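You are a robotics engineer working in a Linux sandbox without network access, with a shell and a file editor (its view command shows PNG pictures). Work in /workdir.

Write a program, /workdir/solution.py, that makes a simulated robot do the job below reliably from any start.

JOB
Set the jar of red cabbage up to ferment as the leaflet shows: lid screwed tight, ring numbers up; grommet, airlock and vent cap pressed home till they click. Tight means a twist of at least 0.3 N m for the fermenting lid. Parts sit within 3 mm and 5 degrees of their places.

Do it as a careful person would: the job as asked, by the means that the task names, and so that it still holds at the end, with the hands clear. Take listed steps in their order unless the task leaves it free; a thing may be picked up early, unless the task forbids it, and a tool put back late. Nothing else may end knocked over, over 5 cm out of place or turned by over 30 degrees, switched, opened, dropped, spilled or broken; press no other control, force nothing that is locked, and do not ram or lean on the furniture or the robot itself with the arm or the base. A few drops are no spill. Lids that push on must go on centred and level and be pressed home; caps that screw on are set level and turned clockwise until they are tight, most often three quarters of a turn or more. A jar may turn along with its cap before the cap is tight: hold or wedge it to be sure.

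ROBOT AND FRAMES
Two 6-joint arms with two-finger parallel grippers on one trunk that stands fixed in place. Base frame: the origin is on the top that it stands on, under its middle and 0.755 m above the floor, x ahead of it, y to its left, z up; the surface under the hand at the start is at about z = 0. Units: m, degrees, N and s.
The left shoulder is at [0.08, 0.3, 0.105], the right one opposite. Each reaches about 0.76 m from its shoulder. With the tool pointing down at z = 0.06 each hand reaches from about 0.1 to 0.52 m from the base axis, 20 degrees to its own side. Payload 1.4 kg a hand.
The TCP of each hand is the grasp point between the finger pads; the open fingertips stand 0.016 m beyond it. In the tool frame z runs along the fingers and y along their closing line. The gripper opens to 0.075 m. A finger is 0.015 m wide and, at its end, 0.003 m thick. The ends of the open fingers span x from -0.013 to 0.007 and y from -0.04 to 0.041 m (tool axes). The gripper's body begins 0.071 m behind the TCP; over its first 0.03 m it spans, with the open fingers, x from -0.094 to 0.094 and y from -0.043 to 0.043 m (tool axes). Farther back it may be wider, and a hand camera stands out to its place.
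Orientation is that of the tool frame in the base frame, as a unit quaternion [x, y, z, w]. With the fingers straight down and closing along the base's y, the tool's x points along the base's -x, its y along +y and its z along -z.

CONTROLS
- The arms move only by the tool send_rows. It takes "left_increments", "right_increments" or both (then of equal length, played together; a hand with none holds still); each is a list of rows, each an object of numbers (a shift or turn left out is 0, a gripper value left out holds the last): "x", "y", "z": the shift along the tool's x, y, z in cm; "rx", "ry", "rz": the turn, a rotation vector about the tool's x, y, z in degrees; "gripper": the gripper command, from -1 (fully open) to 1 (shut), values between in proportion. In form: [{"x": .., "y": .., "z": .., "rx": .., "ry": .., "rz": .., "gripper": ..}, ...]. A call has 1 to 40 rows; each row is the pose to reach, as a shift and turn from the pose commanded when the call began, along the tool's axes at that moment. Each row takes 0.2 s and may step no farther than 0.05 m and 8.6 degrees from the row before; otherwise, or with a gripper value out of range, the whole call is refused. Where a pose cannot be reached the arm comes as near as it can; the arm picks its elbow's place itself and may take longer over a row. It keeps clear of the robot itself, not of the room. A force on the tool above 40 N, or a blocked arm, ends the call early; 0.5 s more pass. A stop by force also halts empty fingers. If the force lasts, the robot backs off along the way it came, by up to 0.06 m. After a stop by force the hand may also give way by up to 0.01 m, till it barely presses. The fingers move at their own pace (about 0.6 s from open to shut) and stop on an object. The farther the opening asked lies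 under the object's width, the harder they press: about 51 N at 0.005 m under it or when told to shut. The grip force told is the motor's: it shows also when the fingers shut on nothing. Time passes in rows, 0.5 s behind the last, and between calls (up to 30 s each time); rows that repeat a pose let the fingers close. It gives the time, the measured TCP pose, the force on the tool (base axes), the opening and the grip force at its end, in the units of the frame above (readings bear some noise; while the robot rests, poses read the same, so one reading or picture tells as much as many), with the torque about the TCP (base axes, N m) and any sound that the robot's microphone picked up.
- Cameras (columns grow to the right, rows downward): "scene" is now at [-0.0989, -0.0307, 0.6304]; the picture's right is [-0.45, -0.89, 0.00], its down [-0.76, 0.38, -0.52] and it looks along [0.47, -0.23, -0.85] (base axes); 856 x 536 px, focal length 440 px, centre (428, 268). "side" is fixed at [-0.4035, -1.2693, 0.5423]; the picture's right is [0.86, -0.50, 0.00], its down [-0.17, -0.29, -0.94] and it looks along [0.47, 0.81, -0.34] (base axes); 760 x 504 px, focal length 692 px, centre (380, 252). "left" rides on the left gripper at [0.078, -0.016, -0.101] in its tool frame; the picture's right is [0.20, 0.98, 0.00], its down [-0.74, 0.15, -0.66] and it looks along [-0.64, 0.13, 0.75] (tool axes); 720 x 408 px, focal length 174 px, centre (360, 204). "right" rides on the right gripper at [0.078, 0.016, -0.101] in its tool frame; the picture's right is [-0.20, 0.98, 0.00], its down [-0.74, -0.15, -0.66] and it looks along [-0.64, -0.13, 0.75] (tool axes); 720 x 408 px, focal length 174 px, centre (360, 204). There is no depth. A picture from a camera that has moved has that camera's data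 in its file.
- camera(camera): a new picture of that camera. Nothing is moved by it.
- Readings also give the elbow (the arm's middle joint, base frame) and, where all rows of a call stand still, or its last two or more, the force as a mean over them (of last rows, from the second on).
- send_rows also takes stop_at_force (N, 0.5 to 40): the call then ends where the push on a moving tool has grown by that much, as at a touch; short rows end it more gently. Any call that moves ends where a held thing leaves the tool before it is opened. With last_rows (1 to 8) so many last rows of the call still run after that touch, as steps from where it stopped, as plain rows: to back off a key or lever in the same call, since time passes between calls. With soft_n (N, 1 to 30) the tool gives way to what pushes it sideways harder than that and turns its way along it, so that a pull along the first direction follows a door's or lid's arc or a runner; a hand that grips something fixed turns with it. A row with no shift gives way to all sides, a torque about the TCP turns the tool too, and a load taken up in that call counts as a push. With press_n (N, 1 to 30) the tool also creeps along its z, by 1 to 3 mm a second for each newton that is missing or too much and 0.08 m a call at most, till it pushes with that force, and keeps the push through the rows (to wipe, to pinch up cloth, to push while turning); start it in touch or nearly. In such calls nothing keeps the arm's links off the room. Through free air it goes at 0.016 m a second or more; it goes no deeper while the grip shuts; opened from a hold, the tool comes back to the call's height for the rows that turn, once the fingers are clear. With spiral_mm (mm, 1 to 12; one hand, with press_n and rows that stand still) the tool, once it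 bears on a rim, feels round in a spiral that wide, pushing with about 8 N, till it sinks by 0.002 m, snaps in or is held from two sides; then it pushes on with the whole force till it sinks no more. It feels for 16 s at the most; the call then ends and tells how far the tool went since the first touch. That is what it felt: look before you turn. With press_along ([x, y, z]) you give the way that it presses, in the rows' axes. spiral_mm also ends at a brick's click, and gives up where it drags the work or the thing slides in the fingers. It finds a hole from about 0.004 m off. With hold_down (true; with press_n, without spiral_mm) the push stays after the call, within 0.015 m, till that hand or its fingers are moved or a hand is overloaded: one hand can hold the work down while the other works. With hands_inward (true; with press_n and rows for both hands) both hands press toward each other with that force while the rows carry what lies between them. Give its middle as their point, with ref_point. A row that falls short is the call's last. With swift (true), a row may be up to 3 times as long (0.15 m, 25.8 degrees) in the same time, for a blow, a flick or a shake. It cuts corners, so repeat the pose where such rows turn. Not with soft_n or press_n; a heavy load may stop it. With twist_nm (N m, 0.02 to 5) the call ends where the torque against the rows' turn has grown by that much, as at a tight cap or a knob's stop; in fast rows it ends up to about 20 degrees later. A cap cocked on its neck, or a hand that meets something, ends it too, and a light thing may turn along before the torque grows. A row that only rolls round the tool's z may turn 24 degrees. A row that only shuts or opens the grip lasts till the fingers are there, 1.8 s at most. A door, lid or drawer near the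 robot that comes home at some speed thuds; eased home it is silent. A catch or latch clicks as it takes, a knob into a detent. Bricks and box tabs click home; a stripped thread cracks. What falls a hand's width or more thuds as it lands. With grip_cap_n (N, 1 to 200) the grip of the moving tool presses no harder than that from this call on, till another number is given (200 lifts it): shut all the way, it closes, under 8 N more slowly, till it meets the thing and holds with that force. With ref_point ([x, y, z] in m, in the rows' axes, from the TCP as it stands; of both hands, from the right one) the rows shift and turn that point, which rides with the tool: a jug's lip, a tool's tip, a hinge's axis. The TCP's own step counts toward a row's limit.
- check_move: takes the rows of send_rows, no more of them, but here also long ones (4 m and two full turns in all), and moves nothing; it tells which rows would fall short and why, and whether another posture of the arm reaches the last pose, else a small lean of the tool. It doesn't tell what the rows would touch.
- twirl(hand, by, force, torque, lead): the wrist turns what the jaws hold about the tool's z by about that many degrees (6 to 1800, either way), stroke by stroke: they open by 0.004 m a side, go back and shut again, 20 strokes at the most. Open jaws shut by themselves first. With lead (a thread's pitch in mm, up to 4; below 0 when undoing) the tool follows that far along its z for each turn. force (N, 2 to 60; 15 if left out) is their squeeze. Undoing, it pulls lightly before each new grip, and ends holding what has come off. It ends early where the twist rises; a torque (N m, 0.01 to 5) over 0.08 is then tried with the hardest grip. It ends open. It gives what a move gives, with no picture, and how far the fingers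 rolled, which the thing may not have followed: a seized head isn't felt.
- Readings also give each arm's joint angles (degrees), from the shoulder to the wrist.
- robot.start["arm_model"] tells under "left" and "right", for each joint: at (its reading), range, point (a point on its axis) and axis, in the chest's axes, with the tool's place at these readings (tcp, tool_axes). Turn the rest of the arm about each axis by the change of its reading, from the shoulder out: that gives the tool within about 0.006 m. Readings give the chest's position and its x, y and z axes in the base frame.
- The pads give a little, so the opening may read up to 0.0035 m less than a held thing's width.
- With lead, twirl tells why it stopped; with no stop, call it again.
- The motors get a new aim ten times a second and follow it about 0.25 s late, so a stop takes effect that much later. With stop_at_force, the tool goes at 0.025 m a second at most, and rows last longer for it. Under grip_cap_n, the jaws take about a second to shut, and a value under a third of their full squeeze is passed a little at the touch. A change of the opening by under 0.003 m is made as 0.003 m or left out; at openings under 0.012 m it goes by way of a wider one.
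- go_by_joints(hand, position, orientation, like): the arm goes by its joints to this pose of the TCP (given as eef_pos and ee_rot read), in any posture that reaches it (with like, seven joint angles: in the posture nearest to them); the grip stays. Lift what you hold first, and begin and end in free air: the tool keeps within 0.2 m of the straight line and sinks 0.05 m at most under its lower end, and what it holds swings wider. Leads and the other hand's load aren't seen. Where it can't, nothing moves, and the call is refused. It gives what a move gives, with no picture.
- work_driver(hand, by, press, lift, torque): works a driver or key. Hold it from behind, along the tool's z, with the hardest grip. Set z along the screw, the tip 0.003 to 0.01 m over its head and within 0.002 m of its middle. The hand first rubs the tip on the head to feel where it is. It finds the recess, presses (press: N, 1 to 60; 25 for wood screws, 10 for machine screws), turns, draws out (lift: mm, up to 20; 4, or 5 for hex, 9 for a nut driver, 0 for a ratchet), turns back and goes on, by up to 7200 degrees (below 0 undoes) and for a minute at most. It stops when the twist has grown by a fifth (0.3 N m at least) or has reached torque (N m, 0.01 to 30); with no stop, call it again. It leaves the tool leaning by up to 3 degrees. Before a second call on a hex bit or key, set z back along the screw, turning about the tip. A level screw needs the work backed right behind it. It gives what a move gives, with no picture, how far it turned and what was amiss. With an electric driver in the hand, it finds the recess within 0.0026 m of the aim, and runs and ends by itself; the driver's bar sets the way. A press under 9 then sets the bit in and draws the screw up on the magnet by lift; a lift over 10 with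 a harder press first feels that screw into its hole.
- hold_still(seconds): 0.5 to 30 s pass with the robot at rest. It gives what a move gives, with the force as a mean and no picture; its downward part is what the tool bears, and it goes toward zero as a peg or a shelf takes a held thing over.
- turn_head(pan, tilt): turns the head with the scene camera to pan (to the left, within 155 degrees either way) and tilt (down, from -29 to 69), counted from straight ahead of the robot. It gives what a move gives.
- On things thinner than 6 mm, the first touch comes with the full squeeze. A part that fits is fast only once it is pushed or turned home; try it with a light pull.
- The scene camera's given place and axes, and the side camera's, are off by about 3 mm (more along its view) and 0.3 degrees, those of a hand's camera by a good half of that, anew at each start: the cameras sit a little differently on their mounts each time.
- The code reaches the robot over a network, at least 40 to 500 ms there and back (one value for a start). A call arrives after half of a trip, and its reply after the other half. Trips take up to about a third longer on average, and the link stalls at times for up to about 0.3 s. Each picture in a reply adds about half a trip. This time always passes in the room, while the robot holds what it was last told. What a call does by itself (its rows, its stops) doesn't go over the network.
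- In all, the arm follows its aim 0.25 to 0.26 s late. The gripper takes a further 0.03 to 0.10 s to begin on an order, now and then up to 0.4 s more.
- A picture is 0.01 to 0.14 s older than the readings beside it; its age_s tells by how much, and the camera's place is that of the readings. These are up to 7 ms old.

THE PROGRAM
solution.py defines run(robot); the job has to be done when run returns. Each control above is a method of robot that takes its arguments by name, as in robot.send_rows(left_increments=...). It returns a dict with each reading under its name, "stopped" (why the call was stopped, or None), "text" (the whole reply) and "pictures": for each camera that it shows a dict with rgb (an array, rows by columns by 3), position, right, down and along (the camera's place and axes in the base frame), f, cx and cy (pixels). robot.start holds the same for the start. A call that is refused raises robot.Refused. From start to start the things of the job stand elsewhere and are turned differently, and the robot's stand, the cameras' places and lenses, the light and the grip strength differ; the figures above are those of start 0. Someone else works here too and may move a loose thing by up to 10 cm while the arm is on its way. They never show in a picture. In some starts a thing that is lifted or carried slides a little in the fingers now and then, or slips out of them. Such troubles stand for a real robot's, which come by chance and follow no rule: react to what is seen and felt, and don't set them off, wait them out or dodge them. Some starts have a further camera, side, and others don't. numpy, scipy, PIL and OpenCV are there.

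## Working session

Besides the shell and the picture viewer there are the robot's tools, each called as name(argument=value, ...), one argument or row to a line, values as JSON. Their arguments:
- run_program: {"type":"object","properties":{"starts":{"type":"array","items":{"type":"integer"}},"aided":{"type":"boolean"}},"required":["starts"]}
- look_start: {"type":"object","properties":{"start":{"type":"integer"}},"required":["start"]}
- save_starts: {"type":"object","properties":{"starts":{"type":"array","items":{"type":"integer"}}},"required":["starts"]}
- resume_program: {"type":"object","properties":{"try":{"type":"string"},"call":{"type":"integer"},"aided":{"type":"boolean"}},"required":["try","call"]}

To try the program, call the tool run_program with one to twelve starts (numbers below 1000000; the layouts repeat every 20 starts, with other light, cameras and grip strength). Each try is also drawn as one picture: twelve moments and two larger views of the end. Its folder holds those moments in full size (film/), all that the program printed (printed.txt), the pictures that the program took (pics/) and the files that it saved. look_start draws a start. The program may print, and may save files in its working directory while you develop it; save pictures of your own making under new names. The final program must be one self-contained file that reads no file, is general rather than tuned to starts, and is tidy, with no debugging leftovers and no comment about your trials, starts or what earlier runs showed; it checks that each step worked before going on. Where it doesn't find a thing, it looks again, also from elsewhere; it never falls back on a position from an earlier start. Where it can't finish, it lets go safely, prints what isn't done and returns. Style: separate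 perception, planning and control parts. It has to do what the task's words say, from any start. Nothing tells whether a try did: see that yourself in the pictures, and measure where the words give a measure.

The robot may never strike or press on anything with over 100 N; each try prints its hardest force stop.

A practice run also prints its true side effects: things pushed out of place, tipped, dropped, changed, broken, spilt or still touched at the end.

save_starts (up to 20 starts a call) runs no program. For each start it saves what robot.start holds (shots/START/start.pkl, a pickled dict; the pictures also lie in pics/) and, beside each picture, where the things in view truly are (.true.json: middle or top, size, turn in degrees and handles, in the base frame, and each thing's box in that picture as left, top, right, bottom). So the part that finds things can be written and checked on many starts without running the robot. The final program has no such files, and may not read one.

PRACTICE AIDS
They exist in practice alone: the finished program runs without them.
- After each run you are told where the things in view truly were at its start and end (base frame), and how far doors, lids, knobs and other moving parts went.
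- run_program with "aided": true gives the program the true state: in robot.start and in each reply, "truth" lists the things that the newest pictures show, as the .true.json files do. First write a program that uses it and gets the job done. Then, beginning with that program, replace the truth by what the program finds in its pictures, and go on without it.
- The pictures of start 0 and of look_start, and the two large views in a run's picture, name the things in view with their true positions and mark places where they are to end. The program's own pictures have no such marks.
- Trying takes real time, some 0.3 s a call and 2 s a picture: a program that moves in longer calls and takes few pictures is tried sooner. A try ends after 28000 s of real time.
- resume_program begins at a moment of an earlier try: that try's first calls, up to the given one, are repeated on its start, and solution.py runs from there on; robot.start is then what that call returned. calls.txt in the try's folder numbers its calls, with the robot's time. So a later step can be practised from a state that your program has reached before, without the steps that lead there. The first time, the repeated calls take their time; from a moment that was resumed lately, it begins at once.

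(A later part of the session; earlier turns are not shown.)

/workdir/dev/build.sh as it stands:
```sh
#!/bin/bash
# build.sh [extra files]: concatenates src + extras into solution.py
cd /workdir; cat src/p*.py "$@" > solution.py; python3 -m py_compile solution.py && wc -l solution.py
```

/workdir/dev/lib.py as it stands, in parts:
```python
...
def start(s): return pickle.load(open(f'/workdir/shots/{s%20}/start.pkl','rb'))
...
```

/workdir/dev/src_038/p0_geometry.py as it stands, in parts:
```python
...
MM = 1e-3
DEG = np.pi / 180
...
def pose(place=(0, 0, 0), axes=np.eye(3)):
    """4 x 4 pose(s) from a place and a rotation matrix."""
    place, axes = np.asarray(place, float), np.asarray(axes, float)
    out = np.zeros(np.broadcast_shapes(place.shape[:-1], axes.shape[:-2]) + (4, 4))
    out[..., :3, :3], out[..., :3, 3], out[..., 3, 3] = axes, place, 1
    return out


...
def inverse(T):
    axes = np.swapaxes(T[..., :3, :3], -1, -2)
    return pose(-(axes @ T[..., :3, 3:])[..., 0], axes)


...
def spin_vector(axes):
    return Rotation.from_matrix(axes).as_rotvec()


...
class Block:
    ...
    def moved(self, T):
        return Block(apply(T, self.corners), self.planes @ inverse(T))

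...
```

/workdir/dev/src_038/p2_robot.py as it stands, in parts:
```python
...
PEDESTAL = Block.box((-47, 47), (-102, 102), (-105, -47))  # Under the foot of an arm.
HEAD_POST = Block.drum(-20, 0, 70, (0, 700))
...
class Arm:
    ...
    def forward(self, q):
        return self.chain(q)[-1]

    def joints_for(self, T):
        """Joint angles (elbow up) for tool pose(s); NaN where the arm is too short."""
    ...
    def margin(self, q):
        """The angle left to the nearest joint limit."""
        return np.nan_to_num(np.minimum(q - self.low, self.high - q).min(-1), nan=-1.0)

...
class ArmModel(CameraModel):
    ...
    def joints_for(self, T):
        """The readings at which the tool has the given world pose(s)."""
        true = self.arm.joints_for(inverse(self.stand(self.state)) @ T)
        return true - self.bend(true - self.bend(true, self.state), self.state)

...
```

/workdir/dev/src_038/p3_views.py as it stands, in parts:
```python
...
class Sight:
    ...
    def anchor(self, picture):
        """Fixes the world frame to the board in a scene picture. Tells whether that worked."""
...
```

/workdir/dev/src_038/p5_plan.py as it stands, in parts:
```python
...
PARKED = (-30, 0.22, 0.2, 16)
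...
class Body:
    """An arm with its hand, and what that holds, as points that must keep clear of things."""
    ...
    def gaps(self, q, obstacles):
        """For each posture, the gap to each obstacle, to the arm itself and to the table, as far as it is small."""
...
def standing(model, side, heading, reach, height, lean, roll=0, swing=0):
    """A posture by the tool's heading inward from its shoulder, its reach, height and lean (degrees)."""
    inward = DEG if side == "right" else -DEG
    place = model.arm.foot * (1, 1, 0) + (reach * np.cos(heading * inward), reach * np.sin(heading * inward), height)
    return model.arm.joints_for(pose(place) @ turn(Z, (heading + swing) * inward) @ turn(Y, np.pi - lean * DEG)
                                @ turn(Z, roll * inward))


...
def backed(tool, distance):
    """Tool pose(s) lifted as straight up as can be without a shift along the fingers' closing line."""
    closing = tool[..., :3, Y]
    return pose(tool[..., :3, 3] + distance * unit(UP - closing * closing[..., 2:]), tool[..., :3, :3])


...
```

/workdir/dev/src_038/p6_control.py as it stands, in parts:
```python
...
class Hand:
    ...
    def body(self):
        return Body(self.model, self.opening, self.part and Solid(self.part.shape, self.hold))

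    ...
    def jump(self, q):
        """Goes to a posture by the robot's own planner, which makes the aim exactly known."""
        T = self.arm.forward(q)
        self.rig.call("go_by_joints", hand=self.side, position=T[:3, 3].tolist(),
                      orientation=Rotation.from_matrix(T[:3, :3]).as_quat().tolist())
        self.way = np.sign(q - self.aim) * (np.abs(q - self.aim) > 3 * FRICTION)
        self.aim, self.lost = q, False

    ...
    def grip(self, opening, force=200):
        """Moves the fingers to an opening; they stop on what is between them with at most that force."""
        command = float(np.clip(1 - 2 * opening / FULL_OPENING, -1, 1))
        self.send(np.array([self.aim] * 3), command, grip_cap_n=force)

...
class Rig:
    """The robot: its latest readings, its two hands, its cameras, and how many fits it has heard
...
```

```bash
cd /workdir; cat src/p2_robot.py
```

```text
# ======================================================================================
# Models: the robot
# ======================================================================================

SIDES = ("left", "right")
JOINT_AXES = (Z, Y, Y, Y, Z, X)
STIFFNESS = np.array([80.0, 80.0, 80.0, 10.0, 10.0, 10.0])
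FULL_OPENING = 75 * MM

# One finger in the tool frame, with its pad on y = 0 (mm).
FINGER = np.array([(7, 0, 16), (-3, 0, 16), (7, 3, 16), (-3, 3, 16), (9.5, 0, -2), (10, 0, -68), (9.5, 25, -66),
                   (9.5, 19, -47), (-13, 0, 5), (-64, 0, -68), (-55, 20, -68)]) * MM
FINGERTIP = FINGER[[0, 1, 4, 8]]
FINGERS = {sign: Block(FINGER * (1, sign, 1)) for sign in (-1, 1)}
HEEL = Block.box((-95, -50), (0, 25), (-72, -49))  # Only the finger on the tool's +y side has one.
HAND_BODY = [Block.box((-84, -2), (-54, 54), (-102, -64)), Block.drum(-44, 0, 33, (-200, -100))]
HAND_CAMERA = [Block.box((60, 96), (-34, 34), (-122, -88)), Block.box((-20, 70), (-22, 22), (-150, -112))]
ARM_LINKS = {0: Block.drum(0, 0, 55, (-105, 40)),
             1: Block.box((-30, 295), (-42, 42), (-36, 36)),
             2: Block.box((-30, 285), (-40, 40), (-30, 75)),
             3: Block.box((-30, 105), (-40, 40), (-55, 55))}
PEDESTAL = Block.box((-47, 47), (-102, 102), (-105, -47))  # Under the foot of an arm.
HEAD_POST = Block.drum(-20, 0, 70, (0, 700))

FINGER_BACK = np.array([(-4.1, -1.9, 8), (-51.2, 1.1, -45)]) * MM
FINGER_FRONT = np.array([(7, 1.5, 14), (9.6, 2.8, -2), (10.1, 5, -17), (9.6, 11.8, -32), (9.2, 18.1, -46)]) * MM


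def finger_edges(eye):
    """The outlines of the open fingers, in the tool frame, as the hand's camera sees them."""
    lines = []
    for sign in (-1, 1):
        for corners, out in ((FINGER_BACK, -1), (FINGER_FRONT, 1)):
            corners = (corners + (0, FULL_OPENING / 2, 0)) * (1, sign, 1)
            lines += [(a, b, (0, out * sign, 0)) for a, b in zip(corners, corners[1:])]
    return lines


class Arm:
    """Kinematics of one arm as its motors tell them, in the robot's base frame.

    The joints are a turn about the vertical, three about parallel level axes, a sideways swing
    and a roll. Their angles count from the arm stretched out along x.
    """

    def __init__(self, model, chest):
        live = [i for i, axis in enumerate(model["axis"]) if any(axis)]
        point = np.array(model["point"])[live] + chest
        axis = unit(np.array(model["axis"])[live])
        at = np.array(model["at"])[live] * DEG
        wrist = point[4] + axis[4] * dot(point[5] - point[4], axis[4])
        self.start_pose = pose(np.array(model["tcp"]) + chest,
                               Rotation.from_matrix(np.transpose(model["tool_axes"])).as_matrix())
        self.foot = np.r_[point[0, :2], point[1, 2]]
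        heading = np.arctan2(-axis[1, 0], axis[1, 1])
        spans = np.diff([self.foot, point[1], point[2], point[3], wrist], axis=0) @ turn(Z, heading)[:3, :3]
        pitch = np.arctan2(-spans[1:, 2], spans[1:, 0])
        self.links = np.r_[0, np.hypot(spans[:, 0], spans[:, 2]), 0]
        self.tool = np.eye(4)
        swing = np.arcsin(dot(self.start_pose[:3, 2], axis[1]))
        q = np.r_[heading, pitch[0], np.diff(pitch), swing, 0]
        sign = np.sign([dot(frame[:3, k], a) for frame, k, a in zip(self.chain(q), JOINT_AXES, axis)])
        q[5] = sign[5] * at[5]
        self.tool = inverse(self.chain(q)[-1]) @ self.start_pose
        ends = (np.array(model["range"])[live] * DEG - at[:, None]) * sign[:, None] + q[:, None]
        self.low, self.high = ends.min(1), ends.max(1)
        self.low[2] = max(self.low[2], 12 * DEG)

    def chain(self, q):
        """The frames of the six links and of the tool."""
        frames = [pose(self.foot)]
        for i, axis in enumerate(JOINT_AXES):
            joint = turn(axis, q[..., i])
            joint[..., 0, 3] = self.links[i]
            frames.append(frames[-1] @ joint)
        return frames[1:] + [frames[-1] @ self.tool]

    def forward(self, q):
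        return self.chain(q)[-1]

    def joints_for(self, T):
        """Joint angles (elbow up) for tool pose(s); NaN where the arm is too short."""
        wrist = T @ inverse(self.tool)
        offset = wrist[..., :3, 3] - self.foot
        heading = np.arctan2(offset[..., 1], offset[..., 0])
        axes = turn(Z, -heading) @ wrist
        swing = np.arcsin(np.clip(axes[..., 1, 0], -1, 1))
        pitch = np.arctan2(-axes[..., 2, 0], axes[..., 0, 0])
        rest = turn(Z, -swing) @ turn(Y, -pitch) @ axes
        _, shoulder, upper, fore, last, _ = self.links
        out = norm(offset[..., :2]) - shoulder - last * np.cos(pitch)
        down = -offset[..., 2] - last * np.sin(pitch)
        bend = (out ** 2 + down ** 2 - upper ** 2 - fore ** 2) / (2 * upper * fore)
        elbow = np.arccos(np.where(np.abs(bend) < 1, bend, np.nan))
        lift = np.arctan2(down, out) - np.arctan2(fore * np.sin(elbow), upper + fore * np.cos(elbow))
        return np.stack([heading, lift, elbow, pitch - lift - elbow, swing,
                         np.arctan2(rest[..., 2, 1], rest[..., 1, 1])], -1)

    def margin(self, q):
        """The angle left to the nearest joint limit."""
        return np.nan_to_num(np.minimum(q - self.low, self.high - q).min(-1), nan=-1.0)

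    @staticmethod
    def jacobian(frames, point):
        """Shift of a point that rides with the tool, and the tool's turn, for each joint's turn."""
        axes = np.stack([f[..., :3, k] for f, k in zip(frames, JOINT_AXES)], -2)
        levers = point[..., None, :] - np.stack([f[..., :3, 3] for f in frames[:6]], -2)
        return np.swapaxes(np.concatenate([np.cross(axes, levers), axes], -1), -1, -2)


class CameraModel:
    """An uncertain state that turns a reading into a camera's true pose."""

    def __init__(self, state, spread):
        self.state, self.first_cov = state, np.diag(np.square(spread))
        self.cov = self.first_cov.copy()

    def predict(self, reading):
        """The camera's world pose and its covariance."""
        T, by_state = self.camera(reading, self.state)
        return T, by_state @ self.cov @ by_state.T

    def learn(self, camera, measured, information, pull):
        """Takes in what a picture tells, as normal equations for a step from the measured pose.
        A surprise makes the model less sure of what it knew before."""
        for doubt in (0.001, 0.02, 0.2, 1.0):
            state, prior = self.state, np.linalg.inv(self.cov + doubt * self.first_cov)
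            for _ in range(3):
                T, by_state = camera(state)
                total = prior + by_state.T @ information @ by_state
                state = state + np.linalg.solve(total, by_state.T @ (pull + information @ difference(measured, T))
                                                + prior @ (self.state - state))
            if (state - self.state) @ prior @ (state - self.state) < 12:
                break
        self.state, self.cov = state, np.linalg.inv(total)


class HeadModel(CameraModel):
    """Where the scene camera truly is, given where it is said to be."""

    def __init__(self, base):
        super().__init__(np.zeros(6), np.repeat([4 * MM, 0.4 * DEG], 3))
        self.base = base

    def expect(self, told):
        self.cov += 0.02 * self.first_cov
        return told

    def camera(self, told, state):
        """The camera's world pose and its derivative by the state."""
        T = self.base @ told
        return T @ nudged(np.eye(4), state), in_axes_of(T)


class ArmModel(CameraModel):
    """Where an arm truly is, given its readings. Every picture of its camera refines the state:
    offsets of the joints, their sag under gravity, their play, and the poses of foot and camera."""

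    OFFSET, SAG, PLAY, FOOT, MOUNT = (slice(i, i + 6) for i in range(0, 30, 6))
    PLAY_SPREAD = np.array([0.15, 0.06, 0.06, 0.12, 0.12, 0.15]) * DEG

    def __init__(self, arm, base, told_camera):
        self.arm, self.base = arm, base
        self.mount = inverse(arm.start_pose) @ told_camera
        self.seen_at = arm.joints_for(arm.start_pose)
        state = np.zeros(30)
        state[self.OFFSET] = np.array([0, 0.25, 0.9, 0, 0, 0]) * DEG
        state[self.SAG] = np.array([0, 0.5, -1.2, 3.5, 4.5, 1.5]) * DEG
        state[self.FOOT] = (0, 0, 0, 0, -1 * DEG, 0)
        super().__init__(state, np.r_[np.array([0.7, 0.7, 0.7, 3, 1.5, 4]) * DEG,
                                      np.array([0.1, 1, 1, 1.5, 1.5, 1.5]) * DEG, self.PLAY_SPREAD,
                                      np.array([6, 6, 3]) * MM, np.array([0.4, 0.5, 0.5]) * DEG,
                                      np.array([1.7, 1.7, 2.5]) * MM, [0.2 * DEG] * 3])

    def lever(self, q):
        frames = self.arm.chain(q)
        return -self.arm.jacobian(frames, frames[-1][..., :3, 3])[..., 2, :]

    def bend(self, q, state):
        return state[self.OFFSET] + state[self.PLAY] + state[self.SAG] * self.lever(q)

    def stand(self, state):
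        foot = pose(self.arm.foot)
        return self.base @ nudged(foot, state[self.FOOT]) @ inverse(foot)

    def chain(self, q, state=None):
        """World frames of the links and the tool at these readings."""
        state = self.state if state is None else state
        stand = self.stand(state)
        return [stand @ frame for frame in self.arm.chain(q + self.bend(q, state))]

    def tool(self, q):
        return self.chain(q)[-1]

    def joints_for(self, T):
        """The readings at which the tool has the given world pose(s)."""
        true = self.arm.joints_for(inverse(self.stand(self.state)) @ T)
        return true - self.bend(true - self.bend(true, self.state), self.state)

    def torques(self, q, point, force):
        """The joint torques that give a force at a point of the tool frame."""
        frames = self.chain(q)
        rates = self.arm.jacobian(frames, apply(frames[-1], [point])[..., 0, :])[..., :3, :]
        return (np.asarray(force)[..., None] * rates).sum(-2)

    def lens(self, state=None):
        """The camera's pose in the tool frame."""
        return self.mount @ nudged(np.eye(4), (self.state if state is None else state)[self.MOUNT])

    def mounting(self, state):
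        """That pose and its derivative by the state."""
        T = self.lens(state)
        return T, np.hstack([np.zeros((6, 24)), in_axes_of(T)])

    def expect(self, q):
        """Gets ready for a new picture: the play of the joints that have moved is unknown again."""
        kept = np.ones(30)
        kept[self.PLAY] = np.exp(-np.abs(q - self.seen_at) / (np.array([1, 8, 8, 8, 8, 8]) * DEG) - 0.03)
        self.state *= kept
        self.cov *= np.outer(kept, kept)
        self.cov[self.PLAY, self.PLAY] += np.diag((1 - kept[self.PLAY] ** 2) * self.PLAY_SPREAD ** 2)
        self.seen_at = q
        return q

    def camera(self, q, state):
        """The camera's world pose and its derivative by the state."""
        frames = self.chain(q, state)
        T = frames[-1] @ self.lens(state)
        by_joint = self.arm.jacobian(frames, T[:3, 3])
        by_foot = carried(T[:3, 3] - frames[0][:3, 3]) @ in_axes_of(self.base)
        return T, np.hstack([by_joint, by_joint * self.lever(q), by_joint, by_foot, in_axes_of(T)])

    def blocks(self, q, opening, with_camera=True):
        """The arm's bodies in the world."""
        frames = self.chain(q)
        hand = [block.moved(pose((0, sign * opening / 2, 0))) for sign, block in (*FINGERS.items(), (1, HEEL))]
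        hand += HAND_BODY + (HAND_CAMERA if with_camera else [])
        return [b.moved(frames[-1]) for b in hand] + [b.moved(frames[i]) for i, b in ARM_LINKS.items()]
```

```bash
cd /workdir; cat src/p4_parts.py
```

```text
# ======================================================================================
# Perception: finding and measuring the parts
# ======================================================================================

SWELL = 0.5  # Pixels by which blur and shading may make a whole outline look wider or narrower.
ALOFT = 70 * MM  # A part whose middle is higher than this lies in or on the jar, or is held.
FACES = {FLOAT: (2, 3.5, 5, 6, 8.5), RING: (19.5, 20.5, 21.5, 22.5, 23), CAP: (12, 13.5, 15, 17, 18)}


def likeness(part, rgb):
    """How much (0 to 1) colours look like the part rather than like its surroundings."""
    colours = Colour.of(rgb)
    other = np.minimum(np.minimum(*[ground.misfit(colours) for ground in GROUNDS]) + 1, 14)
    return 1 / (1 + np.exp(np.minimum((part.colour.misfit(colours) - other) / 2, 30)))


class Edges:
    """The edges of a part that should show in a view, and where in the picture they are found."""

    def __init__(self, part, T, view, others, reach):
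        self.view = view
        edges = part.shape.outline(T, view.eye)
        seen = view.sees(edges[0], others)
        points, runs, outs, self.outer = (column[seen] for column in edges)
        self.shown = seen[edges[3]].mean()
        if not self.shown:
            return
        self.local = apply(inverse(T), points)
        at, self.normal = view.across(points, runs, outs)
        self.pixel = view.depth(T[:3, 3]) / view.focal
        self.reach = max(2.0, reach / self.pixel)
        step = max(0.5, self.reach / 30)
        band = int(np.clip(2 * MM / self.pixel, 2.5, 6) / step + 1.5)
        offsets = np.arange(-np.ceil(self.reach / step) - band - 1, np.ceil(self.reach / step) + band + 1.5) * step
        rgb = view.profiles(view.image, at, self.normal, offsets)
        like = np.cumsum(likeness(part, rgb), 1)
        inside = (like[:, band - 1:-band - 1] - like[:, :-2 * band]) / (band - 1)
        outside = (like[:, 2 * band:] - like[:, band + 1:1 - band]) / (band - 1)
        change = norm(rgb[:, 2:] - rgb[:, :-2])[:, band - 1:1 - band]
        fitting = np.where(self.outer[:, None], (0.4 + 0.6 * inside) * (1 - 0.4 * outside),
                           0.25 + 0.5 * np.maximum(inside, outside))
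        self.offsets = offsets[band:-band]
        self.score = np.sqrt(change / (change + 40)) * fitting
        offset, strength = peak(np.sqrt(change) * fitting, self.offsets, 0.8 * self.reach)
        self.target = at + offset[:, None] * self.normal
        self.trust = np.clip(strength / 1.2 - 0.7, 0, 1)
        self.contrast = (inside - outside)[:, inside.shape[1] // 2]

    def rate(self, T, steps, blur):
        """How well the picture's edges would agree with the part after each of many steps from pose T."""
        shifts = steps @ self.equations(T)[1][:, :6].T
        step = self.offsets[1] - self.offsets[0]
        score = cv2.GaussianBlur(self.score.astype(np.float32), (0, 1), blur / self.pixel / step)
        index = np.clip((shifts - self.offsets[0]) / step + 0.5, 0, len(self.offsets) - 1).astype(int)
        return score[np.arange(len(score)), index].mean(1) * self.shown

    def equations(self, T):
        """Misses in pixels, and their change with the part's pose and with the camera's."""
        points = apply(T, self.local)
        slope = self.view.slope(points, self.normal)
        rows = np.c_[slope, np.cross(points - T[:3, 3], slope), -slope, np.cross(slope, points - self.view.eye)]
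        return dot(self.target - self.view.project(points), self.normal), rows


class Sighting:
    """Where a part is taken to be, and how well pictures bear that out.

    `match` is the share of its outline that has the part's colour on the inside only, `sharp` the
    share that lies on an edge of the picture, and `shown` how many whole outlines were in sight.
    `seen` is its pose with the error of one camera's pose left in, so that it cancels for that hand.
    For a part that is `held`, `cov` is the doubt of how it lies in that hand.
    """

    def __init__(self, part, T, cov, held=False):
        self.part, self.T, self.seen, self.cov, self.held = part, T, T, cov, held
        self.match = self.sharp = self.shown = self.surprise = 0.0
        self.views, self.ends_told = [], False

    @property
    def place(self):
        return self.T[:3, 3]

    @property
    def axis(self):
        return self.T[:3, 2]

    @property
    def solid(self):
        return Solid(self.part.shape, self.T)

    @property
    def aloft(self):
        return self.place[Z] > ALOFT

    @property
    def quality(self):
        return (0.4 * self.match + 0.6 * self.sharp) * min(1.0, 0.5 + self.shown / 2)

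    def judge(self, found):
        self.edges = found  # DEV
        if found:
            weights = [edges.shown / edges.pixel for edges in found]
            fits = [edges.trust * (np.abs(edges.equations(self.T)[0]) < 0.9) for edges in found]
            self.shown = sum(edges.shown for edges in found)
            self.match = np.average([edges.contrast[edges.outer].mean() for edges in found], weights=weights)
            self.sharp = np.average([fit.mean() for fit in fits], weights=weights)


def roughly(guess, views, others=()):
    """The pose, of those that the guess allows, at which most of the part's edges show in the views."""
    rng = np.random.default_rng(0)
    found = [Edges(guess.part, guess.T, view, others, 14 * MM) for view in views]
    found = [edges for edges in found if edges.shown > 0.08]
    mean, spread, prior = np.zeros(6), guess.cov, np.linalg.inv(guess.cov)
    for blur in (1.2, 0.8, 0.5) if found else ():
        steps = rng.multivariate_normal(mean, spread, 700)
        score = sum(edges.rate(guess.T, steps, blur * MM) for edges in found) / sum(edges.shown for edges in found)
        elite = steps[np.argsort(0.002 * dot(steps, steps @ prior) - score)[:15]]
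        mean, spread = elite[:8].mean(0), np.cov(elite.T) + 0.1 * spread
    return Sighting(guess.part, nudged(guess.T, mean), guess.cov)


def fit_parts(guesses, views, others=(), reaches=(3, 2, 1.2, 1), starts=()):
    """Fits the poses of parts, and of the cameras too, to the parts' edges in the views. It begins at
    the guesses and the views' poses, or at the starts. The first part may ride with the first camera."""
    sightings = [Sighting(guess.part, guess.T, guess.cov) for guess in guesses]
    cameras = [copy.copy(view) for view in views]
    unknowns, firsts = sightings + cameras, list(guesses) + list(views)
    for unknown, T in zip(unknowns, starts):
        unknown.T = T
    prior, links = block_diag(*[np.linalg.inv(first.cov) for first in firsts]), np.eye(6 * len(firsts))
    if guesses[0].held:
        links[:6, 6 * len(guesses):6 * len(guesses) + 6] = -carried(guesses[0].place - views[0].eye)

    def strays():
        aims = [first.T for first in firsts]
        if guesses[0].held:
            aims[0] = cameras[0].T @ inverse(views[0].T) @ aims[0]
        return np.concatenate([difference(aim, now.T) for aim, now in zip(aims, unknowns)])

    for reach in reaches:
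        found = []
        for i, sighting in enumerate(sightings):
            rest = [other.solid for other in sightings if other is not sighting] + list(others)
            for j, camera in enumerate(cameras, len(sightings)):
                edges = Edges(sighting.part, sighting.T, camera, rest, reach * MM)
                if edges.shown > 0.08:
                    found.append((sighting, edges, np.r_[6 * i:6 * i + 6, 6 * j:6 * j + 6]))
        for _ in range(3):
            information, pull = links.T @ prior @ links, links.T @ prior @ strays()
            for sighting, edges, index in found:
                misses, rows = edges.equations(sighting.T)
                weight = edges.trust * robust_weight(misses, 0.6 * edges.reach) / (0.4 * edges.reach) ** 2
                outer = weight * edges.outer
                weights = np.diag(weight) - np.outer(outer, outer) / (outer.sum() + SWELL ** -2)
                information[np.ix_(index, index)] += rows.T @ weights @ rows
                pull[index] += rows.T @ weights @ misses
            for unknown, step in zip(unknowns, np.linalg.solve(information, pull).reshape(-1, 6)):
                unknown.T = nudged(unknown.T, step)
    cov = np.linalg.inv(information)
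    for i, sighting in enumerate(sightings):
        sighting.judge([edges for owner, edges, _ in found if owner is sighting])
        sighting.cov, sighting.surprise = cov[6 * i:6 * i + 6, 6 * i:6 * i + 6], strays() @ prior @ strays()
        sighting.seen, sighting.views = views[0].T @ inverse(cameras[0].T) @ sighting.T, cameras
    return sightings


def aligned(view, marks, others):
    """The view, shifted across its line of sight to where the most edges of some landmarks show."""
    shifts = np.transpose(grid(*[np.arange(-7, 7.1, 0.5) * MM] * 2))
    steps = np.c_[shifts @ along_axis(view.eye, marks[-1].place - view.eye)[:3, :2].T, np.zeros((len(shifts), 3))]
    score, shown = 0, 1e-9
    for mark in marks:
        edges = Edges(mark.part, mark.T, view, [other.solid for other in marks if other is not mark] + others, 9 * MM)
        if edges.shown > 0.08:
            score, shown = score + edges.rate(mark.T, steps, 0.6 * MM), shown + edges.shown
    view = copy.copy(view)
    view.T = nudged(view.T, -steps[(score / shown - 0.002 * np.square(norm(shifts) / (2 * MM))).argmax()])
    return view


def gauge(guess, marks, views, others):
    """Fits a part together with landmarks on the jar, which set the frame. The cameras may be off by
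    more than they think, and the part by more than its guess allows, so the fit is begun thrice."""
    def merit(sightings):
        weights = [mark.shown + 0.01 for mark in sightings[1:]]
        return (sightings[0].quality + np.average([mark.sharp for mark in sightings[1:]], weights=weights)
                - 0.002 * sightings[0].surprise)

    views = [copy.copy(view) for view in views]
    for view in views:
        view.cov = view.cov + spread_of(1.5 * MM, 0.15 * DEG)
    shifted = [aligned(view, marks, [guess.solid] + others) for view in views]
    start = shifted[0].T @ inverse(views[0].T) @ guess.T if guess.held else guess.T
    wide = Sighting(guess.part, guess.T, 9 * guess.cov, guess.held)
    rough = roughly(Sighting(guess.part, start, wide.cov), shifted, [mark.solid for mark in marks] + others)
    rest = [known.T for known in marks + shifted]
    tries = [fit_parts([first] + marks, views, others, reaches, starts) for first, reaches, starts in (
        (guess, (4, 3, 2, 1.2, 1), ()), (guess, (3, 2, 1.2, 1), [start] + rest), (wide, (3, 2, 1.2, 1), [rough.T] + rest))]
    say("    merits", np.array([merit(sightings) for sightings in tries]))  # DEV
    return tries[np.argmax([merit(sightings) - handicap for sightings, handicap in zip(tries, (0, 0, 0.06))])]


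def sunk_float(views):
    """The pose of the float, if it shows pale yellow through the airlock's wall near its place."""
    T = home(FLOAT)
    steps = np.transpose(grid(*[np.arange(-4, 4.1, 0.4) * MM] * 2, np.arange(-3, 3.1, 0.75) * MM))
    falls = []
    for view in views:
        points, runs, outs, outer = FLOAT.shape.outline(T, view.eye)
        used = outer & view.sees(points) & (points[:, Z] > T[Z, 3] - 6 * MM)
        if used.any():
            smooth = cv2.GaussianBlur(view.image, (0, 0), 0.7) + 6
            yellow = np.log(smooth[..., :2].mean(-1) / smooth[..., 2])
            band = view.across(points[used], runs[used], outs[used])[1] * MM * view.focal / view.depth(T[:3, 3])
            at = view.project(points[used] + steps[:, None])
            falls.append(np.clip(view.sample(yellow, at - band) - view.sample(yellow, at + band), -0.1, 0.15))
    score = np.hstack(falls).mean(1) if falls else np.zeros(len(steps))
    say("    sunk float %.3f" % score.max(), steps[score.argmax()] / MM)  # DEV
    return pose(steps[score.argmax()]) @ T if score.max() > 0.035 else None


def toppled(shape, T, inset):
    """The pose near T in which a shape lies still on the board, on the table or across the board's edge.
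    Where it is nearly in balance, its tilt is left as it is."""
    axis, centre = T[:3, Z], apply(T, [shape.centre_of_mass])[0]
    hinge = unit(np.cross(UP, axis))
    if abs(axis[Z]) > np.cos(35 * DEG):
        hinge = np.eye(3)[1 - (np.abs(centre[:2]) - BOARD_HALF).argmax()]
    outward = np.cross(hinge, UP)
    tilt, changes = np.round(np.arctan2(axis @ outward, axis[Z]) / DEG) * DEG, np.arange(-12, 13) * DEG
    for _ in range(3):
        poses = pose(centre, np.c_[outward, hinge, UP]) @ turn(Y, tilt + changes) @ pose(-shape.centre_of_mass)
        points = apply(poses, shape.surface)
        lifts = (ground(points, inset) - points[..., Z]).max(1)
        best = (lifts + 0.13 * shape.radius * np.abs(changes)).argmin()
        tilt += changes[best]
        if abs(changes[best]) < changes[-1]:
            break
    return pose(UP * lifts[best]) @ poses[best]


def settled(part, T):
    """The same for a part whose place is known only so well that it may be just on the board's edge or just off it."""
    near_edge = abs((np.abs(T[:2, 3]) - BOARD_HALF).max()) < part.shape.reach + 4 * MM
    return min((toppled(part.shape, T, inset * MM) for inset in ((-2, 3) if near_edge else (0,))),
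               key=lambda S: abs(S[Z, 3] - T[Z, 3]) + part.shape.radius * angle_between(S[:3, Z], T[:3, Z]))


def rested(part, T, slack=4 * MM):
    """A guess that a part lies still near a pose. On even ground, that fixes its height and tilt."""
    T = settled(part, T)
    even = np.ptp(ground(apply(T, part.shape.corners * 1.1))) < 1 * MM
    height, tilt = (0.4 * MM, 0.6 * DEG) if even else (1.2 * MM, 2.5 * DEG)
    return Sighting(part, T, spread_of((slack, slack, height), (tilt, tilt, 8 * DEG)))


def bedded(part, T):
    """A guess that the plate, or the weight on it, lies level on the cabbage, under a pose."""
    return Sighting(part, pose(T[:3, 3] * (1, 1, 0)) @ home(part), spread_of(np.array([1.5, 1.5, 0.4]) * MM, 0.3 * DEG))


def ways_to_rest(part, spot):
    """Poses in which a part can rest near a spot, each with its handicap."""
    beyond = np.abs(spot[:2]) - BOARD_HALF
    shifts = (0, -12 * MM, 12 * MM) if -12 * MM < beyond.max() < part.shape.reach + 12 * MM else (0,)
    outward = np.eye(3)[beyond.argmax()] * np.sign(spot)
    found = []
    for tilt, handicap in part.rests.items():
        for heading in np.arange(16 if np.sin(tilt) > 0.1 else 1) * np.pi / 8:
            axis, ways = Shape.revolve((np.sin(tilt), np.cos(tilt)), heading), []
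            for shift in shifts:
                way = settled(part, along_axis(spot + shift * outward - axis * part.shape.centre_of_mass[Z], axis))
                if all(abs(way[Z, 3] - other[Z, 3]) > 3 * MM for other in ways):
                    ways.append(way)
            found += [(way, handicap) for way in ways]
    return found


def ways_to_lean(part, spot):
    """The same for a part that something props up. Unless it is on the jar, it still touches the ground."""
    found = []
    for tilt in TURNS[:37:6]:
        for heading in circle(1, 0.5) if np.sin(tilt) > 0.1 else [0]:
            T = along_axis(spot, Shape.revolve((np.sin(tilt), np.cos(tilt)), heading))
            corners = apply(T, part.shape.corners)
            found.append((pose(UP * (ground(corners) - corners[:, Z]).max() * (spot[Z] < ALOFT)) @ T, 0.02 * tilt))
    return found


def likeness_map(part, view):
    if part not in view.maps:
        view.maps[part] = likeness(part, cv2.GaussianBlur(view.image, (0, 0), 0.8)).astype(np.float16)
    return view.maps[part].astype(np.float32)


def covering(part, T, views, maps, others):
    """A pose shifted to where the part's outline best encloses its colour, and how well it does."""
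    steps = np.arange(-18, 19, 3) * MM
    shifts = np.transpose(grid(*[steps[3:-3]] * 3) if T[Z, 3] > ALOFT else grid(steps, steps, [0]))
    score, shown = np.zeros(len(shifts)), 0.5
    for view, like in zip(views, maps):
        points, runs, outs, outer = part.shape.outline(T, view.eye)
        seen = outer & view.sees(points, others)
        if seen.any():
            band = view.across(points[seen], runs[seen], outs[seen])[1] * 2.5 * MM * view.focal / view.depth(T[:3, 3])
            at = view.project(points[seen] + shifts[:, None])
            score += (view.sample(like, at - band) - view.sample(like, at + band)).sum(1) / outer.sum()
            shown += seen.sum() / outer.sum()
    return pose(shifts[score.argmax()]) @ T, score.max() / shown


def blobs(part, view):
    """Spots on the table where the view shows a patch of about the part's colour and size."""
    mask = (likeness_map(part, view) > 0.5).astype(np.uint8)
    mask = cv2.morphologyEx(cv2.morphologyEx(mask, cv2.MORPH_CLOSE, np.ones((3, 3))), cv2.MORPH_OPEN, np.ones((3, 3)))
    _, _, stats, centres = cv2.connectedComponentsWithStats(mask)
    rays = np.c_[(centres[1:] - view.centre) / view.focal, np.ones(len(centres) - 1)]
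    depth = (BOARD_TOP + 6 * MM - view.eye[2]) / np.minimum(rays @ view.T[2, :3], -1e-3)
    spots = view.eye + depth[:, None] * rays @ view.T[:3, :3].T
    area = stats[1:, cv2.CC_STAT_AREA] * (depth / view.focal) ** 2 / norm(rays)
    share = area / (np.pi * part.shape.radius * max(part.shape.radius, part.shape.height / 2))
    fits = (share > 0.2) & (share < 2.5) & (np.abs(spots[:, :2]) < WORK_AREA).all(1) & view.sees(spots, SCREENS[1:])
    return spots[fits], np.exp(-np.log(share[fits]) ** 2)


def sharpest(views, point, count, others=()):
    """The views that show a point best, each from another direction."""
    points = point + np.r_[np.eye(3), -np.eye(3)[:2]] * 12 * MM
    worth = np.array([view.sees(points, others).mean() ** 2 * view.focal / norm(point - view.eye) * (view.fit > 0.5)
                      for view in views]) * np.linspace(0.8, 1, len(views))
    rays = np.array([view.eye - point for view in views])
    chosen = []
    while len(chosen) < count and worth.any():
        chosen.append(worth.argmax())
        worth *= np.clip(angle_between(rays, rays[chosen[-1]]) / (30 * DEG) - 0.1, 0, 1)
    return [views[i] for i in chosen]


def fit_resting(start, views, others):
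    """The best fit near a start of a part that lies still. It may lean on something else, though seldom."""
    part, lying = start.part, start
    leaning = fit_parts([Sighting(part, start.T, spread_of(5 * MM, 8 * DEG))], views, others)[0]
    if start.aloft:
        return leaning
    for reaches in ((3, 2), (2, 1.2, 1)):
        lying = fit_parts([rested(part, lying.T)], views, others, reaches)[0]
    return leaning if leaning.quality > lying.quality + (0.15 if len(views) > 1 else 0.3) else lying


def right_way_round(part, T, view):
    """How strongly a view bears out (above zero) or belies which end of a part is its top, by rings of points
    on the end that shows. The float and the cap are hollow and dark below, and the ring's top has white numbers."""
    facing = unit(view.eye - T[:3, 3]) @ T[:3, Z]
    detail = abs(facing) * MM * view.focal / view.depth(T[:3, 3])
    rings = np.c_[np.array(FACES[part]) * MM, np.full(5, np.sign(facing) * part.shape.height / 2)]
    points = apply(T, Shape.revolve(rings[:, None], circle(1, 0.13)))
    if detail < (0.6 if part is RING else 0.3) or view.sees(points.reshape(-1, 3)).mean() < 0.9:
        return 0.0
    red, green, blue = np.moveaxis(view.sample(view.image, view.project(points)), -1, 0) + 1
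    if part is FLOAT:
        top = np.percentile((red + green)[:4], 15) / np.median((red + green)[4]) - 0.67
    elif part is CAP:
        top = np.median(red[:3].min(0) / red[3:].max(0)) - 0.87
    else:
        top = np.ptp(np.percentile(np.log((red + 5) / (blue + 5)), (30, 95))) - 0.22
    return np.sign(facing) * detail * np.clip(top, -0.2, 0.2)


def righted(sighting, known=None):
    """The sighting, turned end over end if its views, or else an earlier sighting, call for that."""
    if sighting.part in FACES:
        vote = sum(right_way_round(sighting.part, sighting.T, view) for view in sighting.views)
        if known and known.ends_told:
            vote += 0.04 * sighting.axis @ known.axis
        if vote < -0.02:
            sighting.T, sighting.seen = sighting.T @ turn(X, np.pi), sighting.seen @ turn(X, np.pi)
        sighting.ends_told = abs(vote) > 0.02
    return sighting


def examine(part, views, spot, others, may_lean=False):
    """The best fit of a part that rests near a spot, whichever way it lies."""
    maps = [cv2.GaussianBlur(likeness_map(part, view), (0, 0), max(0.5, 1.2 * MM * view.focal / view.depth(spot)))
            for view in views]

    def best_fit(leaning):
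        ways = [(*covering(part, T, views, maps, others), handicap)
                for T, handicap in (ways_to_lean if leaning else ways_to_rest)(part, spot)]
        tried, fits = [], []
        for T, _, handicap in sorted(ways, key=lambda way: way[2] - way[1]):
            if len(tried) < 7 and sum(angle_between(T[:3, Z], axis) < 30 * DEG for axis in tried) < 3:
                tried.append(T[:3, Z])
                cov = spread_of(2.5 * MM, 10 * DEG) if leaning else rested(part, T, 3 * MM).cov
                fits.append((fit_resting(roughly(Sighting(part, T, cov), views, others), views, others), handicap))
        return max(fits, key=lambda fit: fit[0].quality - fit[1])[0]

    best = best_fit(spot[Z] > ALOFT)
    if may_lean and not best.aloft and best.quality < 0.65:
        propped = best_fit(True)
        best = propped if propped.quality > best.quality + 0.12 else best
    return righted(best)


def search(part, views, others=(), ruled_out=(), may_lean=False):
    """The best sighting of a part that rests anywhere on the table but at some spots, or None."""
    spots, worth = (np.concatenate(column) for column in zip(*[blobs(part, view) for view in views]))
    for body in others:
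        worth = worth * (body.distance(spots) > 0)
    for spot in ruled_out:
        worth = worth * (norm(spots - spot) > 25 * MM)
    best = None
    for _ in range(5):
        near = norm(spots[:, None] - spots) < 15 * MM
        if not worth.any() or (best and best.quality > 0.7):
            break
        group = near[(near @ worth * (worth > 0)).argmax()]
        spot = np.average(spots[group], 0, worth[group])
        worth, chosen = worth * ~group, sharpest(views, spot, 4, others)
        sighting = chosen and examine(part, chosen, spot, others, may_lean)
        if sighting and sighting.quality > (best.quality if best else 0.3):
            best = sighting
    return best


def search_jar(part, views, others):
    """The best sighting of a part that has fallen into its place or come to rest anyhow in or on the jar."""
    def merit(sighting):
        gap = min(body.distance(apply(sighting.T, part.shape.surface)).min() for body in (JAR_WALL, *others))
        return sighting.quality - 0.05 * np.clip(abs(gap) / MM - 2, 0, 6)

    across, top = np.arange(-48, 49, 4) * MM, home(part)[Z, 3] + 55 * MM
    spots = np.transpose(grid(across, across, np.arange(95 * MM, top, 4 * MM)))
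    spots = spots[(norm(spots[:, :2]) < 50 * MM) & np.all([body.distance(spots) > 0 for body in others], 0)]
    score = np.zeros(len(spots))
    for view in views:
        like, size = likeness_map(part, view), 0.4 * part.shape.reach * view.focal / view.depth(home(part)[:3, 3])
        patches = cv2.GaussianBlur(like, (0, 0), size) - cv2.GaussianBlur(like, (0, 0), 3 * size)
        score += view.sample(patches, view.project(spots)[:, None])[:, 0] * view.sees(spots)
    seated = Sighting(part, pose(2 * MM * UP) @ home(part), spread_of(np.array([2, 2, 4]) * MM, 3 * DEG))
    best = righted(fit_resting(roughly(seated, views, others), views, others))
    to_beat = merit(best) + 0.08 * (norm(best.place - seated.place) < 6 * MM)
    for _ in range(3):
        spot = spots[score.argmax()]
        score[norm(spots - spot) < 14 * MM] = -np.inf
        sighting = examine(part, views, spot, others)
        if merit(sighting) > to_beat:
            best, to_beat = sighting, merit(sighting)
    return best if merit(best) > 0.4 else None


def look_over(known, view, earlier, others):
    """Fits a resting part anew in a fresh view together with earlier ones. Gives None if the fresh
    view shows that it is no longer there."""
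    part, views = known.part, [view] + earlier
    height, tilt = (5, 5) if known.aloft else (0.5, 1)
    guess = Sighting(part, known.T, spread_of(np.array([5, 5, height]) * MM, np.array([tilt, tilt, 6]) * DEG))
    alone = fit_parts([roughly(guess, [view], others)], [view], others)[0]
    joint = max((fit_resting(start, views, others) for start in (known, alone)), key=lambda fit: fit.quality)
    if joint.quality < 0.7:
        afresh = examine(part, views, known.place, others)
        joint = afresh if afresh.quality > joint.quality + 0.06 else joint
    fresh = fit_parts([Sighting(part, joint.T, spread_of(0.2 * MM, 0.2 * DEG))], joint.views[:1], others, (1,))[0]
    known.debug = "fresh %.2f alone %.2f sh %.1f surprise %.0f" % (fresh.quality, alone.quality, alone.shown, joint.surprise)  # DEV
    if alone.shown < 0.25 or (fresh.quality > max(0.25, alone.quality - 0.2) and joint.surprise < 40):
        return righted(joint, known)
    return righted(alone, known) if alone.quality > 0.55 else None
```

```bash
cd /workdir; cat src/p0_geometry.py | sed -n 1,171p; cat dev/lib.py; cat dev/t30.py
```

```text
"""Sets a jar of red cabbage up to ferment, in the order of its leaflet.

The file has five parts: geometry, models (of the things and the robot), perception, planning
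and control. The job itself is put together from them at the end.

Lengths are in metres and angles in radians, except in tables marked mm. The world frame has its
origin on the table under the middle of the board, x across the board and z up.
"""
import copy
import functools
import itertools

import cv2
import numpy as np
from scipy.linalg import block_diag
from scipy.sparse.csgraph import dijkstra
from scipy.spatial import ConvexHull
from scipy.spatial.transform import Rotation

# ======================================================================================
# Geometry
# ======================================================================================

MM = 1e-3
DEG = np.pi / 180
UP = np.array([0.0, 0.0, 1.0])
X, Y, Z = 0, 1, 2
TURNS = np.arange(72) * 5 * DEG


def norm(v):
    return np.linalg.norm(v, axis=-1)


def unit(v):
    return v / (norm(v)[..., None] + 1e-12)


def dot(a, b):
    return (a * b).sum(-1)


def angle_between(a, b):
    return np.arccos(np.clip(dot(unit(a), unit(b)), -1, 1))


def pose(place=(0, 0, 0), axes=np.eye(3)):
    """4 x 4 pose(s) from a place and a rotation matrix."""
    place, axes = np.asarray(place, float), np.asarray(axes, float)
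    out = np.zeros(np.broadcast_shapes(place.shape[:-1], axes.shape[:-2]) + (4, 4))
    out[..., :3, :3], out[..., :3, 3], out[..., 3, 3] = axes, place, 1
    return out


def turn(axis, angle):
    """Pose(s) of a turn about the X, Y or Z axis."""
    i, j = (axis + 1) % 3, (axis + 2) % 3
    out = np.zeros(np.shape(angle) + (4, 4))
    out[..., axis, axis] = out[..., 3, 3] = 1
    out[..., i, i] = out[..., j, j] = np.cos(angle)
    out[..., j, i] = np.sin(angle)
    out[..., i, j] = -out[..., j, i]
    return out


def inverse(T):
    axes = np.swapaxes(T[..., :3, :3], -1, -2)
    return pose(-(axes @ T[..., :3, 3:])[..., 0], axes)


def apply(T, points):
    """Points (n x 3) carried by one pose or by each of many."""
    return np.asarray(points, float) @ np.swapaxes(T[..., :3, :3], -1, -2) + T[..., None, :3, 3]


def spin(vector):
    """Rotation matrix of a rotation vector."""
    return cv2.Rodrigues(np.asarray(vector, float))[0]


def spin_vector(axes):
    return Rotation.from_matrix(axes).as_rotvec()


def nudged(T, step):
    """A pose shifted by step[:3] and turned about its own origin by step[3:], in world axes."""
    return pose(T[:3, 3] + step[:3], spin(step[3:]) @ T[:3, :3])


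def difference(A, B):
    """The step that nudges pose B to pose A."""
    return np.r_[A[:3, 3] - B[:3, 3], spin_vector(A[:3, :3] @ B[:3, :3].T)]


def carried(lever):
    """The matrix that turns a step of a body into the step of a frame that rides on it, a lever away."""
    rates = np.eye(6)
    rates[:3, 3:] = np.cross(lever, np.eye(3))
    return rates


def in_axes_of(T):
    """The matrix that turns a step along a pose's own axes into one along the world's."""
    return np.kron(np.eye(2), T[:3, :3])


def along_axis(place, axis):
    """A pose whose z is the given axis and whose y is level."""
    axis = unit(np.asarray(axis, float))
    side = np.cross(UP, axis)
    side = unit(side) if norm(side) > 1e-6 else np.array([0.0, 1.0, 0.0])
    return pose(place, np.c_[np.cross(side, axis), side, axis])


def grid(*values):
    """Every combination of the values, as one flat array for each."""
    return [a.ravel() for a in np.meshgrid(*values, indexing="ij")]


def circle(radius, spacing):
    """Angles that divide a circle into arcs of about a length."""
    return np.linspace(0, 2 * np.pi, max(14, int(2 * np.pi * radius / spacing)), endpoint=False)


def spread_of(place, tilt):
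    """The covariance of a pose from the spread of its place and of its tilt."""
    return np.diag(np.r_[np.broadcast_to(place, 3), np.broadcast_to(tilt, 3)] ** 2)


def robust_weight(residual, scale):
    return 1 / (1 + (residual / scale) ** 2) ** 2


class Block:
    """A convex body, kept as its corners and the planes that bound it."""

    def __init__(self, corners, planes=None):
        self.corners = np.asarray(corners, float)
        if planes is None:
            planes = np.unique(np.round(ConvexHull(self.corners).equations, 6), axis=0)
        self.planes = planes

    @classmethod
    def box(cls, xs, ys, zs):
        """From its spans in mm."""
        return cls(np.transpose(grid(xs, ys, zs)) * MM)

    @classmethod
    def drum(cls, x, y, radius, zs):
        """An upright cylinder, in mm."""
        around, z = grid(np.arange(10) * np.pi / 5, zs)
        return cls(np.c_[x + radius * np.cos(around), y + radius * np.sin(around), z] * MM)

    def moved(self, T):
        return Block(apply(T, self.corners), self.planes @ inverse(T))

    def grown(self, margin):
        return Block(self.corners, self.planes - (0, 0, 0, margin))

    def distance(self, points):
        """How far points lie outside; near the corners it errs on the short side."""
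        return (points @ self.planes[:, :3].T + self.planes[:, 3]).max(-1)

    def hides(self, eye, points):
        """Which points lie behind the body as seen from the eye."""
        height = self.planes[:, :3] @ eye + self.planes[:, 3]
        rate = (points - eye) @ self.planes[:, :3].T
        crossing = -height / np.where(np.abs(rate) < 1e-12, 1e-12, rate)
        enter = np.where(rate < 0, crossing, 0).max(-1)
        leave = np.where(rate < 0, 1, crossing).min(-1)
        return enter < leave
import glob,pickle,json,sys,time,os
exec(''.join(open(f).read() for f in sorted(glob.glob('/workdir/src/p*.py'))))
sys.path.insert(0,'/workdir/dev')
from mont import mont
np.set_printoptions(linewidth=200,precision=3,suppress=True)
def rd(l,h): return pose(l[h+'_eef_pos'],Rotation.from_quat(l[h+'_ee_rot']).as_matrix())
def start(s): return pickle.load(open(f'/workdir/shots/{s%20}/start.pkl','rb'))
def truth0(s): return {t['name']:t for c in('side','left','right','scene') for t in json.load(open(f'/workdir/shots/{s%20}/pics/000_{c}.true.json'))['things']}
def draw(v,curves=(),scale=1,crop=None,blocks=False,gamma=1):
    im=cv2.resize((np.clip(v.image/255,0,1)**gamma*255).astype(np.uint8),None,fx=scale,fy=scale,interpolation=cv2.INTER_CUBIC)
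    if blocks:
        for b in v.blocks:
            if v.depth(b.corners).min()>0.005:
                cv2.polylines(im,[cv2.convexHull(np.clip((v.project(b.corners)+.5)*scale,-1e4,1e4).astype(np.int32))],True,(0,255,255),1)
    for P,col in curves:
        P=np.asarray(P)
        if len(P)==0: continue
        uv=v.project(P[v.depth(P)>0.01]) if P.shape[1]==3 else P
        for p in (uv+0.5)*scale-0.5:
            if np.abs(p).max()<1e4: cv2.circle(im,(int(round(p[0]*16)),int(round(p[1]*16))),10,col,-1,cv2.LINE_AA,4)
    if crop is not None:
        c=(np.array(crop)*scale).astype(int); im=cv2.copyMakeBorder(im,600,600,600,600,cv2.BORDER_CONSTANT)[c[1]+600:c[3]+600,c[0]+600:c[2]+600]
    return im
def filepic(path):
    from PIL import Image
    d=json.load(open(path[:-4]+'.json')); d['rgb']=np.array(Image.open(path).convert('RGB')); return d
def load(run):
    f=open(f'/workdir/runs/{run}/log.pkl','rb'); L=[]
    while True:
        try: e=pickle.load(f)
        except Exception: break
        e['pic']['rgb']=cv2.imdecode(e['pic']['rgb'],1); L.append(e)
    return L
def replay(run,upto=None):
    """views of a logged run, localised anew"""
    st=pickle.load(open(f'/workdir/runs/{run}/start.pkl','rb')); L=load(run)[:upto]
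    arms={h:Arm(st['arm_model'][h],np.array([0,0,.105])) for h in SIDES}
    S=Sight(arms,{c:filepic(f'/workdir/runs/{run}/pics/000_{c}.png') for c in SIDES}); S.anchor(filepic(f'/workdir/runs/{run}/pics/000_scene.png')); V=[]
    for e in L:
        J={h:arms[h].joints_for(rd(e['last'],h)) for h in SIDES}
        v=S.view(e['cam'],e['pic'],J,{h:e['last'][h+'_grip_width'] for h in SIDES}); v.e=e; v.tag=e['tag']; v.run=run; V.append(v)
        v.tools={h:S.models[h].tool(J[h]) for h in SIDES}; del e['pic']
    return S,V
def tw(v,name):
    t=v.e['truth']; return np.array(t[name]['centre'])-np.r_[t['fermenting board']['centre'][:2],0]
RUNS=['014_start25','014_start32','014_start36','014_start29','014_start31','014_start22','009_start0']
from lib import *
def say(*a): pass
def state(run,name):
    P={p.name:p for p in(*PARTS,JAR)}
    for f in sorted(glob.glob(f'/workdir/runs/{run}/state_*.pkl'),key=lambda f:float(f.split('state_')[1].split('_')[0])):
        d=pickle.load(open(f,'rb'))
        if len(d['placed'])-1==[s.part.name for s in LEAFLET].index(name): break
    arms={h:Arm(d['start']['arm_model'][h],np.array([0,0,.105])) for h in SIDES}
    models={h:ArmModel(arms[h],d['base'],View(h,d['pictures'][h]).told) for h in SIDES}
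    for h in SIDES: models[h].__dict__.update(d['models'][h])
    loose,placed=({P[n]:x[0] for n,x in d[k].items()} for k in('loose','placed'))
    return models,d['base'],loose,placed,STEP_OF[P[name]]
def obstacles_of(base,loose,placed,but):
    return [BOARD,HOLDER,CABBAGE,JAR_WALL,*SOCKETS,*BACKDROP,HEAD_POST.moved(base),*(PEDESTAL.moved(base@pose((.06,y,.105))) for y in(.3,-.3))]+[Solid(p.shape,x) for p,x in (*loose.items(),*placed.items()) if p not in(JAR,but)]
def lean(g): return np.arctan2(-g.hold[0,2],-g.hold[2,2])/DEG
if __name__=='__main__':
  for run,name in (('026_start64','airlock'),('026_start74','day counter ring'),('026_start76','airlock float'),('026_start70','vent cap'),('026_start75','vent cap')):
    models,base,loose,placed,step=state(run,name); T=loose[step.part]; obs=obstacles_of(base,loose,placed,step.part)
    print(run,name,T[:3,3]/MM,T[:3,2],'feet',[apply(base,[models[h].arm.foot])[0]/MM for h in SIDES])
    t0=time.time(); g=plan_transfer(models,step,rested(Sighting(step.part,T,0)).T,placed[step.base],obs); print('  transfer',g and (g.side,lean(g),g.cost),time.time()-t0)
    gs=grasps_of(models,working_holds(step),Solid(step.part.shape,T),obs); print('  working',[(g.side[0],round(lean(g)),round(g.cost,1)) for g in gs])
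    t0=time.time(); gs=grasps_of(models,carrying_holds(step),Solid(step.part.shape,T),obs); print('  carrying',[(g.side[0],round(lean(g)),round(g.width*1e3),round(g.cost,1)) for g in gs],time.time()-t0)
    for g in gs[:4]:
        t0=time.time(); w=plan_setting_down(models,step,g,placed[step.base],obs); print('     down',w and ((w.tool@w.hold)[:3,3]/MM,w.cost),time.time()-t0)
```

```bash
cd /workdir; cat > dev/e_self.py <<'E'

def run(robot):
    rig=Rig(robot); rig.sight.anchor(robot.start['pictures']['scene']); rng=np.random.default_rng(1); out=[]
    for hand in rig.hands.values(): hand.jump(standing(hand.model,hand.side,*PARKED))
    for hand in rig.hands.values():
        hand.jump(standing(hand.model,hand.side,0,0.33,0.2,20)); arm=hand.arm; n=0
        trunk=[b.moved(rig.sight.base) for b in (HEAD_POST,PEDESTAL.moved(pose(arm.foot)))]
        for opening in (75,30):
            hand.grip(opening*MM); body=Body(hand.model,opening*MM); n=0
            while n<110:
                q=standing(hand.model,hand.side,rng.uniform(-30,110),rng.uniform(.05,.3),rng.uniform(.02,.25) if n%3==0 else rng.uniform(.02,.05),rng.uniform(-50,60),rng.uniform(-110,110),rng.uniform(-60,60))
                if not arm.margin(q)>2*DEG: continue
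                g=body.gaps(q,trunk)[0]
                if not -15*MM<g[:3].min()<12*MM: continue
                n+=1
                above=arm.joints_for(backed(arm.forward(q),.065))
                path=np.r_[np.linspace(hand.aim,above,21)[1:],np.linspace(above,q,21)[1:]] if arm.margin(above)>DEG else np.linspace(hand.aim,q,41)[1:]
                steps=inverse(arm.forward(hand.aim))@arm.forward(path)
                values=np.c_[steps[:,:3,3]*100,spin_vector(steps[:,:3,:3])/DEG]
                rows=[dict(zip(("x","y","z","rx","ry","rz"),row)) for row in values.tolist()]
                try: r=robot.check_move(**{f"{hand.side}_increments":rows}); text=r['text']
                except robot.Refused as e: text='REFUSED '+str(e)
                out.append(dict(side=hand.side,opening=opening,path=path,text=text))
        hand.jump(standing(hand.model,hand.side,*PARKED))
    _pk.dump(dict(out=out,start={k:v for k,v in robot.start.items() if k!='pictures'}),open('self.pkl','wb'))
E
dev/build.sh dev/hooks.py dev/e_self.py
```

```text
3125 solution.py
```

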